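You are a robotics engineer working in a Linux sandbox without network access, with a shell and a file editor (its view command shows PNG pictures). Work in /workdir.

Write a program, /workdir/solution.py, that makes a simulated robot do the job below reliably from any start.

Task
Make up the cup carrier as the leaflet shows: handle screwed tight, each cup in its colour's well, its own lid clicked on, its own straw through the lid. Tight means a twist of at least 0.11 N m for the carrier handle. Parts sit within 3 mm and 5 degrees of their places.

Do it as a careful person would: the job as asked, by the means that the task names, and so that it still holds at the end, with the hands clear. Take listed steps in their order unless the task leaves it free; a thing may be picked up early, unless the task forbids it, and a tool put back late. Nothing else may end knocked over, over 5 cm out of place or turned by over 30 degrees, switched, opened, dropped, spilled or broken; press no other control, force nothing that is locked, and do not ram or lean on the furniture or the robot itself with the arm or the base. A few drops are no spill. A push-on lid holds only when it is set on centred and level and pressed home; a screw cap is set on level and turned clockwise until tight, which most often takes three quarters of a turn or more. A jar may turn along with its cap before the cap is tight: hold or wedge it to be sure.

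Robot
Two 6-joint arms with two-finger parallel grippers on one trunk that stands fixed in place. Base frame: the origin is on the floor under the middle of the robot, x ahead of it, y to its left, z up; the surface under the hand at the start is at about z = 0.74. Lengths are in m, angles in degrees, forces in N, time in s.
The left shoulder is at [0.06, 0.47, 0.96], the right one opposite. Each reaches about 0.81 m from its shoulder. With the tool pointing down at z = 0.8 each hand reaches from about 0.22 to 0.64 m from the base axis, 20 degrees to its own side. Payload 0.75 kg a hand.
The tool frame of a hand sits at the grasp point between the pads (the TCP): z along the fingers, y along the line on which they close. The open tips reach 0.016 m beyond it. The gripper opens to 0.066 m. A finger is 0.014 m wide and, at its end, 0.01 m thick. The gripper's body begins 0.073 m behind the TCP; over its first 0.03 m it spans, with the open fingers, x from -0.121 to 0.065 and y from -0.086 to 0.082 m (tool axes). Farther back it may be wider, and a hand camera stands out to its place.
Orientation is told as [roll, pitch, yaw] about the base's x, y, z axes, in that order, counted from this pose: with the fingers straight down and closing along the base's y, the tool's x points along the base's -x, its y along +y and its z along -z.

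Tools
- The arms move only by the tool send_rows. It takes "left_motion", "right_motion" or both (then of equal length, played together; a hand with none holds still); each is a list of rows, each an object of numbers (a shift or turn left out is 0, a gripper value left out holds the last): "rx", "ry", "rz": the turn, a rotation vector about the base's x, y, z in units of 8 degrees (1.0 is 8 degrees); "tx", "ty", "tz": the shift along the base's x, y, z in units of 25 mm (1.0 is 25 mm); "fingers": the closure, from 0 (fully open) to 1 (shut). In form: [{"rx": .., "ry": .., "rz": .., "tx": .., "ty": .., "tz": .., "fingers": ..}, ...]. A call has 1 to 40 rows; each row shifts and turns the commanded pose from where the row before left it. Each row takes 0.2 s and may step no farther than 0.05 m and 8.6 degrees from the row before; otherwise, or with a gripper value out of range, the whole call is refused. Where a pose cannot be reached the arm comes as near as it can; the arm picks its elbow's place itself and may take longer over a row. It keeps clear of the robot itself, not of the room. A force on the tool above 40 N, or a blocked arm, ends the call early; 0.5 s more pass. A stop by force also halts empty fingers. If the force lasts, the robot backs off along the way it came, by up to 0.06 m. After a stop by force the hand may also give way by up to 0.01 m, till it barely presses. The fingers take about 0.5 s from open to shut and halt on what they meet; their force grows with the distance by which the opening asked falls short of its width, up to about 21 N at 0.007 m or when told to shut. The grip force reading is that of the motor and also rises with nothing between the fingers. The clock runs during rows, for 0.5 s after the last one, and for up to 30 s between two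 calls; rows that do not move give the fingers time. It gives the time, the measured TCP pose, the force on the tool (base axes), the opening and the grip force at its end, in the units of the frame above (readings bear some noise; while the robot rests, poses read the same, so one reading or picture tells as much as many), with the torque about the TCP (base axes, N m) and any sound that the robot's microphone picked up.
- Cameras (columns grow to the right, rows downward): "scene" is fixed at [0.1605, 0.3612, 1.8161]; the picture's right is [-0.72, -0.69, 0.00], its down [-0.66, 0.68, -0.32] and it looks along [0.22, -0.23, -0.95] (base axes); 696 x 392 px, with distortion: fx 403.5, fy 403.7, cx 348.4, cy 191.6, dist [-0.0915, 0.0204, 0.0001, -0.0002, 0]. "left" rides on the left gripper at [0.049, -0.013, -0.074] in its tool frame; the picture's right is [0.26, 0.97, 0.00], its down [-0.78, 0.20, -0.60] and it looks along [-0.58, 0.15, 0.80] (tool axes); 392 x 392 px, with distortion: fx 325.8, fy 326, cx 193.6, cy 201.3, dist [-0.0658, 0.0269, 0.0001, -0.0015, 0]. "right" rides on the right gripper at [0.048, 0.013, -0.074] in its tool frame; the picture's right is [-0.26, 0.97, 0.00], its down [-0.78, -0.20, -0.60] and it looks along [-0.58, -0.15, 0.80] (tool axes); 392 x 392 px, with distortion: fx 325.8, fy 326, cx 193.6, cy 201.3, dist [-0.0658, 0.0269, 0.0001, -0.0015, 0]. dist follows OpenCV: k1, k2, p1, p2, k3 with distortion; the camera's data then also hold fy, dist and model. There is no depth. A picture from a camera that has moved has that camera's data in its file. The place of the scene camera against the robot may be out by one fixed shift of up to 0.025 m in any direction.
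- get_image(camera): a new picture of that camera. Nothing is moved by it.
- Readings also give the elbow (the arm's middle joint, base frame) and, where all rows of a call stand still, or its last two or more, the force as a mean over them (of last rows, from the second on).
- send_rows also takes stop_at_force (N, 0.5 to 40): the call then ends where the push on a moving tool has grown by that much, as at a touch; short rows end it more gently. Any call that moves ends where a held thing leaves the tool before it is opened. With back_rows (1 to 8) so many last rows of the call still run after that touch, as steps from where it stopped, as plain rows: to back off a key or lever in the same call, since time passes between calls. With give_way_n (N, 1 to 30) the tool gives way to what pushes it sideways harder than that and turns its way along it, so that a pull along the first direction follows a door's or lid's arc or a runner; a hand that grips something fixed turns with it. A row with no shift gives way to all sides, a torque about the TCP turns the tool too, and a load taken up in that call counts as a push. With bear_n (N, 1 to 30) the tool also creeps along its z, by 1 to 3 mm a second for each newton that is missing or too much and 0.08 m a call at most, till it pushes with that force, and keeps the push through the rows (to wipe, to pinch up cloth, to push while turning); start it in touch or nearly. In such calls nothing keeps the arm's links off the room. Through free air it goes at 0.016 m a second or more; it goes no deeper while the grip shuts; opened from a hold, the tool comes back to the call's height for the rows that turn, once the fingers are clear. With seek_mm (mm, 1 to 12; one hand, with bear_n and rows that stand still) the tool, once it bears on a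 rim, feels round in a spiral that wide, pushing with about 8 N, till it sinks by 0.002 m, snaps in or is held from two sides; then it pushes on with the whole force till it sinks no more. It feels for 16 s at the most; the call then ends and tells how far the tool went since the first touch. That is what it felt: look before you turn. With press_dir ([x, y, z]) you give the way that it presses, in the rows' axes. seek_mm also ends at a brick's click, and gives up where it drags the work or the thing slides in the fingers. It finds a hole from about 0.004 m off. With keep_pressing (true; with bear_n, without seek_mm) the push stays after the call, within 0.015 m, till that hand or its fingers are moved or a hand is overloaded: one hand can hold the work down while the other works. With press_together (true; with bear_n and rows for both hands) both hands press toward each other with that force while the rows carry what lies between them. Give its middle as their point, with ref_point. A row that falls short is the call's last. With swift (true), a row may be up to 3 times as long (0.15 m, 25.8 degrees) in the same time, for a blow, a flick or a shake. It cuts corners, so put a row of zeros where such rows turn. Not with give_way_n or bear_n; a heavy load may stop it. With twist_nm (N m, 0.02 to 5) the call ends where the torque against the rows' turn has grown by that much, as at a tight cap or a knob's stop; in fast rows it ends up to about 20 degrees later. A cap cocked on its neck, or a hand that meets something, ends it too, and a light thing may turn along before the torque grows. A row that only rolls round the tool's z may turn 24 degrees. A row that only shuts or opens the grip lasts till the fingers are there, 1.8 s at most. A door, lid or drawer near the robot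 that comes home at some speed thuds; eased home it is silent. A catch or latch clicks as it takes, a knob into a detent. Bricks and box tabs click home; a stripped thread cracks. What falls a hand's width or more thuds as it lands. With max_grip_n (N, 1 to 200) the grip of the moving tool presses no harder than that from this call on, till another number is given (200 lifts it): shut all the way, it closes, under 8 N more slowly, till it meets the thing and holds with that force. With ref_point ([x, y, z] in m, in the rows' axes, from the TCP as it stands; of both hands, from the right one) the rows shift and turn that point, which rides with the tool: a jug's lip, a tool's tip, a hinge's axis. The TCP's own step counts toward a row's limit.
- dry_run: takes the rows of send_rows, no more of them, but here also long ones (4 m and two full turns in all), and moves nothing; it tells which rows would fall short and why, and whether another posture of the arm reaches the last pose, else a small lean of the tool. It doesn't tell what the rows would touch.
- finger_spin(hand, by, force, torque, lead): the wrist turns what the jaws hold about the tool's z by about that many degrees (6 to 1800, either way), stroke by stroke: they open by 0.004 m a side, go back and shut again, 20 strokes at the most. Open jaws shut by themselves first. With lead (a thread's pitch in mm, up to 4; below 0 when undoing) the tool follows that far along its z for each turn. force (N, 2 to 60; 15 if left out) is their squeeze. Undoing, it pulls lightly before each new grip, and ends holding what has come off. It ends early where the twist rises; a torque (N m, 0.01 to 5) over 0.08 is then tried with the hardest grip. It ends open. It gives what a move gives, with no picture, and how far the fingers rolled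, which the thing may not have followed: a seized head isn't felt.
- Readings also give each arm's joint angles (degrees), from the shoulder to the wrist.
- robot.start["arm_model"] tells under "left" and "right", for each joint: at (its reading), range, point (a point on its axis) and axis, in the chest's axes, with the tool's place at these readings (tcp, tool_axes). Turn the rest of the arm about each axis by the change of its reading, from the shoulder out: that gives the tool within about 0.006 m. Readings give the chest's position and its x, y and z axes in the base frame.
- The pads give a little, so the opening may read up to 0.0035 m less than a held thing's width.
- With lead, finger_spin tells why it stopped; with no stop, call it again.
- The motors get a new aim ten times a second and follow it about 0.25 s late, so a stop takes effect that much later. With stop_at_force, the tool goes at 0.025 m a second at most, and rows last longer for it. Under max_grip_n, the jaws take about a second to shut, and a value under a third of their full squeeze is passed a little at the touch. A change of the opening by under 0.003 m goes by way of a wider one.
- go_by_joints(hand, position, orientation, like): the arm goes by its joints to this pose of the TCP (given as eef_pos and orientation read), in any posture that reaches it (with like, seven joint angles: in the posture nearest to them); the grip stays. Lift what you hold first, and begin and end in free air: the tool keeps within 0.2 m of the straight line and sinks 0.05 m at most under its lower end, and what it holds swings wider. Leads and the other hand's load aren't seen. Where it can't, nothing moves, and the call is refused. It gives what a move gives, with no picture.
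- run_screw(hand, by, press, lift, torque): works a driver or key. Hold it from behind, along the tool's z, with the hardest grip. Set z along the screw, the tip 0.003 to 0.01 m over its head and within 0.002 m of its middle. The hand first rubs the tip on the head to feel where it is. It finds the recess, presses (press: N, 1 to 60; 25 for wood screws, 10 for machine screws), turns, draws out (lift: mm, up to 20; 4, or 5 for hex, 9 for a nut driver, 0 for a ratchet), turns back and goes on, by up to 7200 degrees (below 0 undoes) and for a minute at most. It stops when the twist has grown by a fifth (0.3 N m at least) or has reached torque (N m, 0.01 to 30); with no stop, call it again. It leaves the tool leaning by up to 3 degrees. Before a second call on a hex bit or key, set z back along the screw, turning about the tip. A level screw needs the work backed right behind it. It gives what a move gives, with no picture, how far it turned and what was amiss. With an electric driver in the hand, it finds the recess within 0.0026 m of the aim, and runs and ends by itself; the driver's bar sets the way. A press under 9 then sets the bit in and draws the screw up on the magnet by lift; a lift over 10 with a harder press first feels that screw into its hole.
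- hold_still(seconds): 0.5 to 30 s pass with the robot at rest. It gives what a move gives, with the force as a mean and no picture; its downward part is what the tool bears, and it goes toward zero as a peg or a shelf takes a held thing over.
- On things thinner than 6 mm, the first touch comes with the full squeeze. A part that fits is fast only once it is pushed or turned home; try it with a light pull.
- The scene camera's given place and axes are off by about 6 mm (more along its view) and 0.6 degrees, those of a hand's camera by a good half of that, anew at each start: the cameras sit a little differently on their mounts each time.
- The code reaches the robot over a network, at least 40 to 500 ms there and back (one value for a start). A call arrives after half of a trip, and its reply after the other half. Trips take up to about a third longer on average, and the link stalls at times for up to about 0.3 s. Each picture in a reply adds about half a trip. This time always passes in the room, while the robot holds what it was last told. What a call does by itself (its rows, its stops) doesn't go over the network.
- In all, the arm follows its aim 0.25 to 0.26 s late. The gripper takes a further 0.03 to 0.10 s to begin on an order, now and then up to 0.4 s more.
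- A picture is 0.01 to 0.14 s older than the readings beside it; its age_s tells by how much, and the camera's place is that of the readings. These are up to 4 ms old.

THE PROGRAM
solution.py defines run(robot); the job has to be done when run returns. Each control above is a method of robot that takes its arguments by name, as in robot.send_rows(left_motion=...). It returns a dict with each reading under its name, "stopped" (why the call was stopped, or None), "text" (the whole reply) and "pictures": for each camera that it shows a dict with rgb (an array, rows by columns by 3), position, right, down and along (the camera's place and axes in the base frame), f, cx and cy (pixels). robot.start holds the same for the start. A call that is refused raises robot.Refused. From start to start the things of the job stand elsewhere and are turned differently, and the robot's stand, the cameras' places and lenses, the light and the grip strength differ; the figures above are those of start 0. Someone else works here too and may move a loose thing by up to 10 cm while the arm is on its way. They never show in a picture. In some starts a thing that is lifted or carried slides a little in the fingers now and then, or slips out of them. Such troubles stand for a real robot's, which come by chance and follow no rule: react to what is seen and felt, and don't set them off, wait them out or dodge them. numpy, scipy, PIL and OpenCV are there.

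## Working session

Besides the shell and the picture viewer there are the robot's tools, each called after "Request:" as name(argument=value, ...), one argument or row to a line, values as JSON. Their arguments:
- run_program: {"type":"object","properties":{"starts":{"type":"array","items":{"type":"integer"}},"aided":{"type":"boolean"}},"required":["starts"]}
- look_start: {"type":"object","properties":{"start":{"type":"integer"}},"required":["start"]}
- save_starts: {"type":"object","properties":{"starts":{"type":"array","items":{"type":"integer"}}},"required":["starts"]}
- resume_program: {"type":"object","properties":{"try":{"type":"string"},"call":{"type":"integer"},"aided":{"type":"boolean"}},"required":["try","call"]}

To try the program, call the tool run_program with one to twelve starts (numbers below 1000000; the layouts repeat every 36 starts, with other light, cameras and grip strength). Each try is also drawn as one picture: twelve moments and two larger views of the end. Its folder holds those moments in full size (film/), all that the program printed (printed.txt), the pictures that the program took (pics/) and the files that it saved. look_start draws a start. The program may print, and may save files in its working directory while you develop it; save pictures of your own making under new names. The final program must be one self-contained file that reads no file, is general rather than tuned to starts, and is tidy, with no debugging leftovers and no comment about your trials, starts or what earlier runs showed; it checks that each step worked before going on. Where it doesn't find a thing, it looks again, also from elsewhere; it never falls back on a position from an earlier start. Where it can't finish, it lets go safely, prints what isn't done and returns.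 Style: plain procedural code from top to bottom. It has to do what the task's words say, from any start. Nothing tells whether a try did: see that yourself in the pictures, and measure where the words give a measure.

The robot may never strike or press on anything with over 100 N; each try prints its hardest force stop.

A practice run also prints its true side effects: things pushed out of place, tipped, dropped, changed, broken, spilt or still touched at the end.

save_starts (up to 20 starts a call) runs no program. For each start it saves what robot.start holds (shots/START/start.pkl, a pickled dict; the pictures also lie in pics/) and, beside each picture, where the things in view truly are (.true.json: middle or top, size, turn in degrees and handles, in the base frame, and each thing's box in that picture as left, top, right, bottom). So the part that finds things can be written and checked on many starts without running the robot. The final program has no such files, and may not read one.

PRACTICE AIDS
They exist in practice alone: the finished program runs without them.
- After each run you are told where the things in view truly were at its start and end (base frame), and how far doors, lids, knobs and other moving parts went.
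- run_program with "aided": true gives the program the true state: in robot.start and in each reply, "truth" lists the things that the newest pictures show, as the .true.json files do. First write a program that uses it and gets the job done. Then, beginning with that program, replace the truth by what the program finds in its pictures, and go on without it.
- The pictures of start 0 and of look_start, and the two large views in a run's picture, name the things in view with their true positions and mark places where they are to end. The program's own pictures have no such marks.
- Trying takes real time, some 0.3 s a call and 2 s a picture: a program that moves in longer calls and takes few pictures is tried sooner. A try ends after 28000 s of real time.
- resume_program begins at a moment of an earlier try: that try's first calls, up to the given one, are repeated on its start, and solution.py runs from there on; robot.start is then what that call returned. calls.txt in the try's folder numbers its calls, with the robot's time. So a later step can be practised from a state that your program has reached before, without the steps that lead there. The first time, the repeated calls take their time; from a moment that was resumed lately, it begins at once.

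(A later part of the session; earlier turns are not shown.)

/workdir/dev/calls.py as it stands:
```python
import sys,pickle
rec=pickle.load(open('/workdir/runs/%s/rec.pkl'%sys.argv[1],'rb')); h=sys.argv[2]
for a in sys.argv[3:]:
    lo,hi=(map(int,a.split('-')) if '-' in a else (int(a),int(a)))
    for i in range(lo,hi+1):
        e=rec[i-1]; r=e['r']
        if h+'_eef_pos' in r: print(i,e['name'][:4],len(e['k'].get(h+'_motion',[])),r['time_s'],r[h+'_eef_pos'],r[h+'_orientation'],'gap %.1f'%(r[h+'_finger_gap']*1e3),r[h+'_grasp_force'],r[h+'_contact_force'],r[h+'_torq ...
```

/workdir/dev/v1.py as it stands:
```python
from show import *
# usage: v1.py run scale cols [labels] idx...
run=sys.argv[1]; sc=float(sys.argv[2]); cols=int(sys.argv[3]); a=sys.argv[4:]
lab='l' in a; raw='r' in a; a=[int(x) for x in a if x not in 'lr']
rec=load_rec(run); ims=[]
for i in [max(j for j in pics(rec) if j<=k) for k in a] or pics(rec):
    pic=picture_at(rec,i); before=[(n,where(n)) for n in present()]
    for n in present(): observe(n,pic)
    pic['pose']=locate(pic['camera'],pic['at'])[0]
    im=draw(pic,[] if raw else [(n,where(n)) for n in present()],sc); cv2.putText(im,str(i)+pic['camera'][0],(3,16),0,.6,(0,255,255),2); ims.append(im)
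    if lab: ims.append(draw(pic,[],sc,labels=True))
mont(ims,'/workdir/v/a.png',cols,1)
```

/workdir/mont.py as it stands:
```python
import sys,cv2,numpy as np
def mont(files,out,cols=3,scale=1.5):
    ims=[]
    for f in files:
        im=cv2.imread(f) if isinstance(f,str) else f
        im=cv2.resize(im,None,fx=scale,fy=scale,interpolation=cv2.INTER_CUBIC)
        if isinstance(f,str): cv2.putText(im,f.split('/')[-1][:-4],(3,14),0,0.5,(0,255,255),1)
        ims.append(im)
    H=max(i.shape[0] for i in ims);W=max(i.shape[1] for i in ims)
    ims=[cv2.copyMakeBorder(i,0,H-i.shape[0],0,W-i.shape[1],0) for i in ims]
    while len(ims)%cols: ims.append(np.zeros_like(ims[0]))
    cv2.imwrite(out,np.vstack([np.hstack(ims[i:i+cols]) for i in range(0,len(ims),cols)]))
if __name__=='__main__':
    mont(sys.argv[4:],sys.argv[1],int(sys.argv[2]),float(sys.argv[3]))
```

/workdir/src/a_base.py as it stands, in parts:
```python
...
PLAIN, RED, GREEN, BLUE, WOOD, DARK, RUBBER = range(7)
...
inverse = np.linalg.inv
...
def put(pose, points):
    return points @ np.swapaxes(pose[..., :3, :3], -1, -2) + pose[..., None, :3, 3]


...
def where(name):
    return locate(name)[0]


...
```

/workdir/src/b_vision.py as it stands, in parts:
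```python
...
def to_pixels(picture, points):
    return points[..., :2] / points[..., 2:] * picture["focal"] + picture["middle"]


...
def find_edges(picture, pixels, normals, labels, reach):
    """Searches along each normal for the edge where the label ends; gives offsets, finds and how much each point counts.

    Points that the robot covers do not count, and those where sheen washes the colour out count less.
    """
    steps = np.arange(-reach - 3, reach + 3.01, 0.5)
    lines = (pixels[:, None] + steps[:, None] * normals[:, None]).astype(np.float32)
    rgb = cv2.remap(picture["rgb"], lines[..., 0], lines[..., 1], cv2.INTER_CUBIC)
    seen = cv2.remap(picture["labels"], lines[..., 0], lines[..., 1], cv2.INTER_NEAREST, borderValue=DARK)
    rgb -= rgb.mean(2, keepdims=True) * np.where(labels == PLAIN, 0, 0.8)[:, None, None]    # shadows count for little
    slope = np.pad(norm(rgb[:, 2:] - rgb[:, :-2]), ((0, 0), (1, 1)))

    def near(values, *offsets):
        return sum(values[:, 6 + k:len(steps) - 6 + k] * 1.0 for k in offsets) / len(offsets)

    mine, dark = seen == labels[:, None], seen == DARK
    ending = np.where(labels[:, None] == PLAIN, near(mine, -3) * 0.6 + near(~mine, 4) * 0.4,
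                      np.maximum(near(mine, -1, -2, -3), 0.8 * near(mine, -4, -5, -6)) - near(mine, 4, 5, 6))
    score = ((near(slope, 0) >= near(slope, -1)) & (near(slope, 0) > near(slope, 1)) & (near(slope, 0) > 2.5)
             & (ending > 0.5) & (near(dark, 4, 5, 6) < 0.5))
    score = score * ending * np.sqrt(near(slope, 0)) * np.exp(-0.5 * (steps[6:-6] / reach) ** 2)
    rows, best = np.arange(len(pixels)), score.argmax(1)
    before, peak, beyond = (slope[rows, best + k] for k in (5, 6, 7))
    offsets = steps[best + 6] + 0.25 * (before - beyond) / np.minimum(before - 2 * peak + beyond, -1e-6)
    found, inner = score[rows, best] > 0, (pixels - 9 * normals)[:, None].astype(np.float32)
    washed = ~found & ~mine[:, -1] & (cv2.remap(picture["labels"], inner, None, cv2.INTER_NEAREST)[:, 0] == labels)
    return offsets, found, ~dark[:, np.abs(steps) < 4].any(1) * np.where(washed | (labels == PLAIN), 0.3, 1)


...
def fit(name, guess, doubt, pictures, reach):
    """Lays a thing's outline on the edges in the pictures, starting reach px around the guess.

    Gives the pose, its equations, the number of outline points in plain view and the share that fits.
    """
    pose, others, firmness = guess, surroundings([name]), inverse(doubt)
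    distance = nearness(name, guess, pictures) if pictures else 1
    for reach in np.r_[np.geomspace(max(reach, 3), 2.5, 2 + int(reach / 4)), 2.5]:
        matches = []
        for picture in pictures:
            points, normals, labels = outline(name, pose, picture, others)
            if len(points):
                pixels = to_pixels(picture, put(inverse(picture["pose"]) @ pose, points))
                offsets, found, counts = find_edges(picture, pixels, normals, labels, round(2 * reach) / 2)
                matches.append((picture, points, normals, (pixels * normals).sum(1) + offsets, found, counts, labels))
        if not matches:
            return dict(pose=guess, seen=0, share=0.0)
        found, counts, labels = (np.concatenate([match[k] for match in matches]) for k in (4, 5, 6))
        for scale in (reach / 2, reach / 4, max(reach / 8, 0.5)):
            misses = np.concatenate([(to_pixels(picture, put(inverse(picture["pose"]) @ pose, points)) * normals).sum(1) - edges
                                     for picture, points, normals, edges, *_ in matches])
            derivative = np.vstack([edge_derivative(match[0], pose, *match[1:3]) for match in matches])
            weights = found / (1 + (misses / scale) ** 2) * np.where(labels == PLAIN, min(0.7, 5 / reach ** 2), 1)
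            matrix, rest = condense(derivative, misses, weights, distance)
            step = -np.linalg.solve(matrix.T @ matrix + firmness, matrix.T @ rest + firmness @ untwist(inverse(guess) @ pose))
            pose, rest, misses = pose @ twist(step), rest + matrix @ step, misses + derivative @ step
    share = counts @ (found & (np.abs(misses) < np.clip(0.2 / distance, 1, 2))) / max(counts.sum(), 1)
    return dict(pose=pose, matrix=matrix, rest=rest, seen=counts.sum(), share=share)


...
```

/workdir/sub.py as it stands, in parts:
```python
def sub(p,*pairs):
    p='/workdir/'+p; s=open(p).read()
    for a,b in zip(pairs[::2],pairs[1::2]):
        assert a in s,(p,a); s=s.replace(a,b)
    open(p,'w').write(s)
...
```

```bash
cd /workdir; cat dev/wrap.py; cat build.py
```

```text
# ======== dev wrapper (not in the final program)
import pickle as _pk, time as _tm, builtins as _bi, traceback as _tb, copy as _cp, os as _os
np.set_printoptions(precision=2, suppress=True, linewidth=200)
_logf = None
_REC = []
_TRUTH = {}
_SEEN = {}
_T0 = _tm.time()
def L(*a):
    global _logf
    if _logf is None: _logf = open('log.txt', 'w')
    _bi.print('[%d %.0fs]' % (len(_REC), _tm.time() - _T0), *a, file=_logf, flush=True)
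def snapshot():
    return _cp.deepcopy(dict(state={k: v for k, v in state.items() if k not in ('robot', 'reply')}, arms=arms, things=things, fixtures=fixtures, keep_out=keep_out))
class _Robot:
    def __init__(s, robot): s.r = robot; s.start = robot.start; s.Refused = robot.Refused
    def __getattr__(s, name):
        def f(**k):
            r = getattr(s.r, name)(**k)
            rec = dict(name=name, k=k, r={a: b for a, b in r.items() if a != 'text'}, text=r.get('text', '')[-400:])
            _REC.append(rec)
            if name == 'get_image':
                rec['snap'] = snapshot()
                for t in r.get('truth', []): _TRUTH.setdefault(t['name'], []).append((len(_REC), t))
            if r.get('stopped'): L('STOP', r['stopped'])
            if r.get('heard'): L('HEARD', r['heard'])
            hard = r.get('hardest press of base, trunk or arm so far')
            if hard and hard != _SEEN.get('hard'): L('ARMPRESS', hard); _SEEN['hard'] = hard
            return r
        return f
_TN = {'carrier': 'cup carrier', 'handle': 'carrier handle', 'cup': 'juice cup', 'lid': 'cup lid', 'straw': 'cup straw', 'tray': 'scrap tray'}
_HALF = {'carrier': .023, 'handle': .1, 'cup': .059, 'lid': .011, 'straw': .0875, 'tray': .015}
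def truth_error(name):
    if kind(name) not in _HALF: return ''
    T = where(name); c = put(T, np.array([[0, 0, _HALF[kind(name)]]]))[0]
    tilt = np.degrees(np.arccos(np.clip(T[2, 2], -1, 1)))
    l = _TRUTH.get(_TN[kind(name)], [])
    if not l: return '%s tilt %.1f' % (c * 1e3, tilt)
    n, t = min(l, key=lambda e: norm(np.array(e[1]['centre']) - c) + 0.0005 * min(len(_REC) - e[0], 30))
    return '%s err %s tilt %.1f/%s yaw %s age %d' % ((c * 1e3).round(1), ((c - t['centre']) * 1e3).round(1), tilt, t['tilt'], t['yaw'], len(_REC) - n)
def report():
    for name in present(): L('  ', name, things[name]['parent'], truth_error(name))
_observe = observe
def observe(name, picture, *a):
    r = _observe(name, picture, *a)
    if r is not None: L('    obs', picture['camera'][:5], name, r, '%.2f/%d' % _LASTFIT[0], truth_error(name))
    return r
_fit = fit
_LASTFIT = [(0, 0)]
def fit(*a):
    r = _fit(*a); _LASTFIT[0] = (r['share'], r['seen']); return r
_follow = follow
def follow(hand, path, free=True, **o):
    r = _follow(hand, path, free, **o)
    L('  move', hand, len(path), 'err', (where(hand) - tool(hand, path[-1]))[:3, 3] * 1e3, 'dq', (joints(hand) - path[-1]) / DEG, 'q', (joints(hand) / DEG).round(), 'F', state['reply'][hand + '_contact_force'])
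    return r
def wrapped(job):
    def run(robot):
        global _T0
        _T0 = _tm.time()
        try: job(_Robot(robot))
        except Exception:
            L(_tb.format_exc()); _bi.print(_tb.format_exc()[-600:])
        report(); checkpoint('end'); _REC.append(dict(name='end', snap=snapshot(), start=robot.start))
        _pk.dump(_REC, open('rec.pkl', 'wb'))
    return run
def checkpoint(label):
    "save the state so that a later try can resume here"
    L('CHECKPOINT', label, 'call', _BASE[0] + len(_REC))
    _pk.dump((_BASE[0] + len(_REC), snapshot(), state['reply'], _TRUTH), open('cp_%s.pkl' % label, 'wb'))
_BASE = [0]
def resume(robot, path):
    n, snap, reply, truth = _pk.load(open(path, 'rb')); _BASE[0] = n
    for k, t in (('state', state), ('arms', arms), ('things', things), ('fixtures', fixtures), ('keep_out', keep_out)): t.clear(); t.update(snap.get(k, {}))
    state.update(robot=robot, reply=reply); note(robot.hold_still(seconds=0.5))
    _TRUTH.update({k: [(0, t) for _, t in l[-8:]] for k, l in truth.items()})
def rel(name, base):
    T = inverse(where(base)) @ where(name)
    return '%s in %s: %s tilt %.1f' % (name, base, (T[:3, 3] * 1e3).round(1), np.degrees(np.arccos(min(T[2, 2], 1))))
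def status(hand):
    r = state['reply']
    return '%s gap %.1f grip %.1f F %s T %s' % (hand, r[hand + '_finger_gap'] * 1e3, r[hand + '_grasp_force'], r[hand + '_contact_force'], r[hand + '_torque'])
_set_fingers = set_fingers
def set_fingers(hand, gap):
    _set_fingers(hand, gap); L('  fingers', gap, status(hand))
import sys,glob
# python3 build.py [extra files]: src/*.py + extras -> solution.py
parts=sorted(glob.glob('/workdir/src/*.py'))+sys.argv[1:]
open('/workdir/solution.py','w').write(''.join(open(p).read() for p in parts))
```

```bash
cd /workdir; python3 dev/calls.py 024_start20 left 214-222 230-236 289-296| cut -c1-150; sed -n '/^\[21[5-9] /p;/^\[22[0-4] /p' runs/024_start20/log.txt | cut -c1-170 | head -40; cd dev; python3 build.py 2>/dev/null; cd ..; python3 build.py; cd dev; python3 v1.py 024_start26 1.5 3 208 214 218
```

```text
214 send 4 555.8 [0.4884, 0.104, 0.9393] [1.0, -29.6, -30.3] gap 56.0 0.1 [-1.6, 2.1, -1.0] [-0.12, -0.12, -0.04]  
215 send 2 557.7 [0.4875, 0.1032, 0.9392] [1.0, -29.6, -30.3] gap 29.1 32.7 [-2.2, 1.8, 0.3] [-0.29, 0.23, -0.17]  
216 send 5 559.4 [0.4855, 0.1054, 0.9402] [1.2, -28.3, -30.5] gap 29.1 33.4 [1.3, -1.7, -2.4] [0.44, 0.04, 0.09]  
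217 send 9 561.9 [0.488, 0.1099, 0.9388] [0.4, -28.1, -49.0] gap 29.2 33.3 [4.1, -3.1, 0.3] [0.25, 0.18, 0.15]  
218 send 9 564.5 [0.4915, 0.1152, 0.9389] [-0.2, -28.3, -67.9] gap 29.2 32.8 [-3.9, 4.2, 0.0] [-0.2, -0.46, 0.17]  
219 send 9 567.0 [0.4956, 0.1204, 0.939] [-0.4, -28.4, -86.6] gap 29.2 33.3 [-2.6, 1.5, -0.2] [-0.12, -0.39, 0.21]  
220 send 4 568.5 [0.4958, 0.12, 0.9389] [-0.3, -28.4, -86.5] gap 29.2 33.5 [7.8, -3.8, 2.8] [0.15, 0.33, -0.13]  
221 send 1 569.4 [0.4958, 0.12, 0.9389] [-0.3, -28.4, -86.5] gap 29.2 32.8 [3.4, -2.1, 0.3] [-0.05, 0.24, -0.1]  
222 send 2 571.5 [0.4959, 0.12, 0.939] [-0.3, -28.4, -86.5] gap 56.2 0.0 [-1.3, 0.6, 0.3] [0.01, -0.12, 0.01]  
230 send 7 587.5 [0.4989, 0.1239, 0.9401] [1.1, -29.8, 5.5] gap 56.2 0.2 [-3.8, 4.7, -1.6] [-0.23, -0.12, -0.1]  
231 send 2 588.8 [0.499, 0.1242, 0.9402] [1.1, -29.8, 5.5] gap 29.2 33.3 [-2.8, 2.9, 0.7] [-0.26, -0.32, -0.24]  
232 send 9 591.4 [0.5002, 0.1276, 0.9394] [0.7, -29.0, -13.3] gap 29.4 33.0 [-0.6, 0.8, 1.0] [0.45, 0.09, 0.39]  
233 send 9 593.9 [0.503, 0.1325, 0.9387] [0.4, -28.4, -32.5] gap 29.4 32.6 [-0.5, 1.6, 0.6] [0.54, -0.46, 0.39]  
234 send 9 596.4 [0.5057, 0.1378, 0.9385] [-0.1, -28.2, -51.5] gap 29.6 33.4 [-4.5, 2.9, -0.4] [0.02, -0.56, 0.26]  
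235 send 1 597.4 [0.5057, 0.1379, 0.9385] [-0.1, -28.1, -51.5] gap 29.6 32.4 [1.5, -1.5, -0.3] [0.13, 0.13, 0.08]  
236 send 2 598.7 [0.5058, 0.138, 0.9386] [-0.1, -28.1, -51.5] gap 55.7 0.1 [1.8, -0.6, 0.1] [0.06, 0.23, -0.01]  
290 send 7 697.7 [0.4966, 0.1578, 0.939] [1.3, -29.8, 18.5] gap 56.2 0.1 [-4.1, 3.9, -2.5] [-0.19, -0.01, -0.05]  
291 send 2 699.0 [0.4968, 0.1578, 0.9392] [1.2, -29.8, 18.5] gap 29.3 32.7 [0.6, -1.1, 1.3] [0.14, 0.16, 0.03]  
292 send 5 700.8 [0.4952, 0.158, 0.9439] [1.8, -28.9, 18.6] gap 29.3 32.8 [2.9, -4.1, -6.2] [0.1, 0.21, 0.08]  
293 send 29 707.4 [0.4913, 0.1571, 0.9397] [-1.8, -28.0, -100.7] gap 29.3 32.8 [-11.4, 4.3, -8.2] [-0.29, -0.19, 0.21]  
294 send 4 708.9 [0.4905, 0.1562, 0.9394] [-1.8, -28.0, -100.8] gap 29.3 32.6 [0.4, -1.1, 0.7] [0.2, -0.17, 0.12]  
295 send 1 709.8 [0.4905, 0.1561, 0.9394] [-1.8, -28.0, -100.8] gap 29.3 32.9 [-2.1, 1.2, -0.1] [0.02, -0.14, 0.18]  
296 send 2 711.5 [0.4905, 0.1561, 0.9394] [-1.8, -28.0, -100.8] gap 56.0 0.1 [-1.4, 1.1, 0.8] [0.07, -0.05, 0.02]  
[215 519s]   fingers 0 left gap 29.1 grip 32.7 F [-2.2, 1.8, 0.3] T [-0.29, 0.23, -0.17]
[215 519s] == probe 0.012 0 left gap 29.1 grip 32.7 F [-2.2, 1.8, 0.3] T [-0.29, 0.23, -0.17]
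[216 520s]   move left 2 err [ -1.94   2.17 -11.16] dq [ 0.07  0.68  0.67 -0.17 -0.11  0.22] q [-43.  25.  82.   9.  44. -18.] F [1.3, -1.7, -2.4]
[217 523s]   move left 6 err [ 3.86  5.42 -0.78] dq [ 0.56 -0.09  0.3   0.45 -0.3  -1.16] q [-38.  25.  83.  -7.  43.  14.] F [4.1, -3.1, 0.3]
[217 523s] ==    left gap 29.2 grip 33.3 F [4.1, -3.1, 0.3] T [0.25, 0.18, 0.15] z 0.1
[218 526s]   move left 6 err [4.04 6.08 0.17] dq [ 0.69 -0.27  0.44  0.1  -0.4  -0.34] q [-33.  27.  79. -21.  50.  44.] F [-3.9, 4.2, 0.0]
[218 526s] ==    left gap 29.2 grip 32.8 F [-3.9, 4.2, 0.0] T [-0.2, -0.46, 0.17] z 0.2
[219 529s]   move left 6 err [ 4.56  4.96 -0.15] dq [ 0.53 -0.14  0.21  0.39 -0.5  -0.68] q [-30.  32.  71. -27.  62.  66.] F [-2.6, 1.5, -0.2]
[219 529s] ==    left gap 29.2 grip 33.3 F [-2.6, 1.5, -0.2] T [-0.12, -0.39, 0.21] z 0.1
[220 530s]   move left 1 err [ 0.35 -0.32 -0.04] dq [-0.03  0.01  0.01  0.03 -0.17 -0.11] q [-30.  32.  71. -27.  62.  66.] F [7.8, -3.8, 2.8]
[220 530s] =  before easing left gap 29.2 grip 33.5 F [7.8, -3.8, 2.8] T [0.15, 0.33, -0.13]
[222 533s]   fingers 0.055999999999999994 left gap 56.2 grip 0.0 F [-1.3, 0.6, 0.3] T [0.01, -0.12, 0.01]
[223 534s]   move left 8 err [ 0.39 -0.38 -1.82] dq [-0.07  0.12  0.12  0.12 -0.29  0.02] q [-27.  25.  70. -26.  70.  65.] F [4.0, -1.2, 0.3]
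[224 535s]     obs left  carrier True 0.80/40 [501.4 124.5 763.2] err [5.4 1.5 0.2] tilt 0.4/0 yaw -159.0 age 0
[224 535s] == probed: along 55 of 60 [501.4 124.5 763.2] err [5.4 1.5 0.2] tilt 0.4/0 yaw -159.0 age 0
[224 535s] == plan_stroke left h180 t30 q [-46.  30.  75.  27.  58. -63.] 60
```

View /workdir/v/a.png

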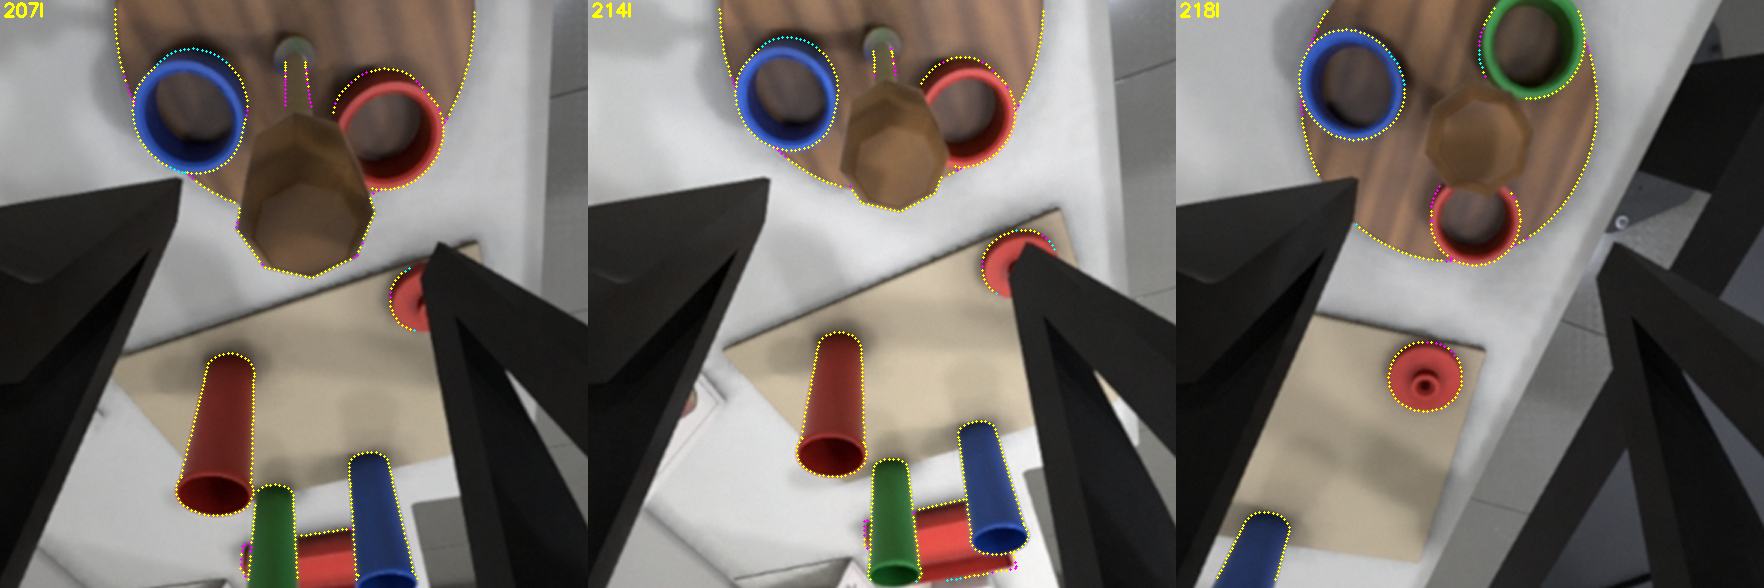

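```bash
cd /workdir/dev; cat t42.py; cat show.py | head -50; python3 v1.py 023_start9 2 2 l 533
```

```text
from show import *
rec=load_rec('023_start9'); ims=[]
for i,n in ((533,'red cup'),(580,'red cup'),(781,'blue cup')):
    i=max(j for j in pics(rec) if j<=i); p=picture_at(rec,i); r=fit(n,where(n),wobble(n,.005,4),[p],10); print(r['share'],r['seen'],untwist(inverse(where(n))@r['pose']).round(4))
    ims.append(draw(p,[(n,r['pose'])],2,1.8))
mont(ims,'/workdir/v/a.png',3,.8)
import sys,pickle,time,os,copy
os.chdir('/tmp'); sys.path.insert(0,'/workdir')
import numpy as np, cv2
import solution as S
from solution import *
from mont import mont
PAL=np.array([[128,128,128],[0,0,255],[0,255,0],[255,0,0],[0,140,200],[0,0,0]],np.uint8)
def draw(pic,items,s=2,gain=1.3,labels=False,edges=True):
    im=PAL[pic['labels']] if labels else (pic['rgb']*gain).clip(0,255).astype(np.uint8)[:,:,::-1]
    im=cv2.resize(im,None,fx=s,fy=s,interpolation=cv2.INTER_NEAREST if labels else cv2.INTER_CUBIC)
    for name,T in items:
        P,n,l=outline(name,T,pic,surroundings([name]))
        if not len(P): continue
        uv=to_pixels(pic,put(inverse(pic['pose'])@T,P)); off,found,bare=find_edges(pic,uv,n,l,2.5)
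        for u,o,f,b in zip(uv,off,found,bare):
            c=(255,255,0) if not b else (0,255,255) if f and abs(o)<1 else (255,0,255)
            cv2.circle(im,tuple(((u+.5)*s-.5).round().astype(int)),1,c,-1)
    return im
def crop(im,pic,p,s,half):
    u=(to_pixels(pic,put(inverse(pic['pose']),np.array([p])))[0]*s).astype(int)
    im=cv2.copyMakeBorder(im,half,half,half,half,0); u=u.clip(0,np.array(im.shape[1::-1])-2*half)
    return im[u[1]:u[1]+2*half,u[0]:u[0]+2*half]
def restore(snap):
    snap=copy.deepcopy(snap)
    for k,t in (('state',state),('arms',arms),('things',things),('fixtures',fixtures),('keep_out',keep_out)): t.clear(); t.update(snap.get(k,{}))
def load_rec(run): return pickle.load(open(f'/workdir/runs/{run}/rec.pkl','rb'))
def picture_at(rec,i):
    "state just before call i (1-based as in log.txt) and its picture"
    e=rec[i-1]; restore(e['snap']); c=e['k']['camera']
    return develop(c+' camera',e['r']['pictures'][c])
def pics(rec): return [i+1 for i,e in enumerate(rec) if e['name']=='get_image']
```

View /workdir/v/a.png

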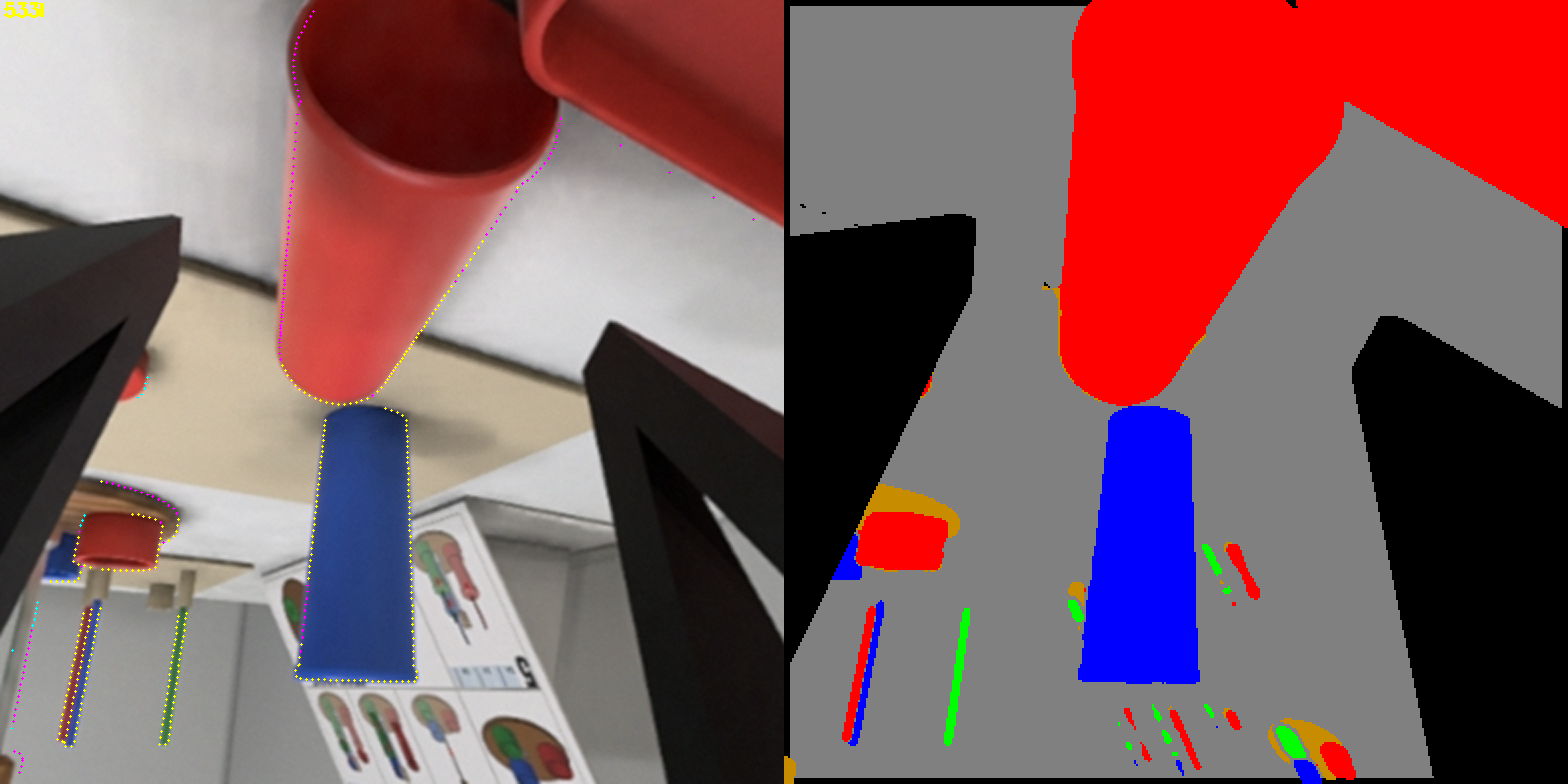

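```bash
cd /workdir; cat sub.py; python3 - <<'E'
from sub import *
p='src/b_vision.py'
sub(p,'''    """Searches along each normal for the edge where the label ends; gives offsets, finds and how much each point counts.

    Points that the robot covers do not count, and those where sheen washes the colour out count less.
    """
''','''    """Searches along each normal for the edge where the label ends; gives offsets, finds and how much each point counts."""
''','''    found, inner = score[rows, best] > 0, (pixels - 9 * normals)[:, None].astype(np.float32)
    washed = ~found & ~mine[:, -1] & (cv2.remap(picture["labels"], inner, None, cv2.INTER_NEAREST)[:, 0] == labels)
    return offsets, found, ~dark[:, np.abs(steps) < 4].any(1) * np.where(washed | (labels == PLAIN), 0.3, 1)
''','''    return offsets, score[rows, best] > 0, ~dark[:, np.abs(steps) < 4].any(1) * np.where(labels == PLAIN, 0.3, 1)


def colour_ends(picture, pose, points, normals, labels):
    """At which outline points the colour ends within 2 mm; close up, that holds where sheen blurs the edge."""
    seen = put(inverse(picture["pose"]) @ pose, points)
    across = normals * 0.002 * picture["focal"] / seen[:, 2:]
    ends = (to_pixels(picture, seen)[:, None] + across[:, None] * [[-1], [1]]).astype(np.float32)
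    inside, outside = (cv2.remap(picture["labels"], ends, None, cv2.INTER_NEAREST) == labels[:, None]).T
    return inside & ~outside & (seen[:, 2] < 0.25)
''','''    share = counts @ (found & (np.abs(misses) < np.clip(0.2 / distance, 1, 2))) / max(counts.sum(), 1)
    return dict(pose=pose, matrix=matrix, rest=rest, seen=counts.sum(), share=share)
''','''    fitting = found & (np.abs(misses) < np.clip(0.2 / distance, 1, 2))
    nearly = np.concatenate([colour_ends(match[0], pose, *match[1:3], match[6]) for match in matches])
    counts = counts * np.where(nearly & ~fitting, 0.3, 1)
    return dict(pose=pose, matrix=matrix, rest=rest, seen=counts.sum(), share=counts @ fitting / max(counts.sum(), 1))
''')
E
python3 build.py; cd dev; python3 t42.py; cat t34.py | head -30
```

```text
def sub(p,*pairs):
    p='/workdir/'+p; s=open(p).read()
    for a,b in zip(pairs[::2],pairs[1::2]):
        assert a in s,(p,a); s=s.replace(a,b)
    open(p,'w').write(s)
def between(p,a,b,new):
    p='/workdir/'+p; s=open(p).read(); i=s.index(a); j=s.index(b,i) if b else len(s)
    open(p,'w').write(s[:i]+new+s[j:])
0.6798516687268233 80.89999999999999 [-0.     -0.0006  0.0004  0.0038 -0.0003  0.0054]
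0.9635036496350365 137.0 [-0.0008 -0.0012  0.0001 -0.008   0.0105 -0.063 ]
0.8567854909318323 159.9 [-0.0037  0.0005  0.0028  0.0063  0.0175  0.0081]
from show import *
rec=load_rec(sys.argv[1]); name=sys.argv[2]
idx=pics(rec); print(idx)
P=[picture_at(rec,i) for i in idx]
restore(rec[-1]['snap'])
for p in P: p['pose']=locate(p['camera'],p['at'])[0]
pickle.dump((P,None,rec[-1]['snap']),open('/tmp/%s.pkl'%sys.argv[1],'wb'))
U=[unexplained(p,name) for p in P]
for rep in range(2):
  for g in candidates(name,U):
    mid=(g@SHAPES[name][0]['centre'])[None,:3,3]
    showing=sorted([p for p in U if shows(p,mid)[0]],key=lambda p:norm(p['pose'][:3,3]-mid[0]))[:5]
    pose=fit(name,g,wobble(name,.005,6),showing,7)['pose']
    rs=[fit(name,pose,wobble(name,.003,1),[p],5) for p in showing]
    print((mid*1e3).round(), (pose@SHAPES[name][0]['centre'])[:3,3].round(3), pose[:3,2].round(2), [(round(float(r['share']),2),int(r['seen'])) for r in rs], rests(name,pose))
  print()
```

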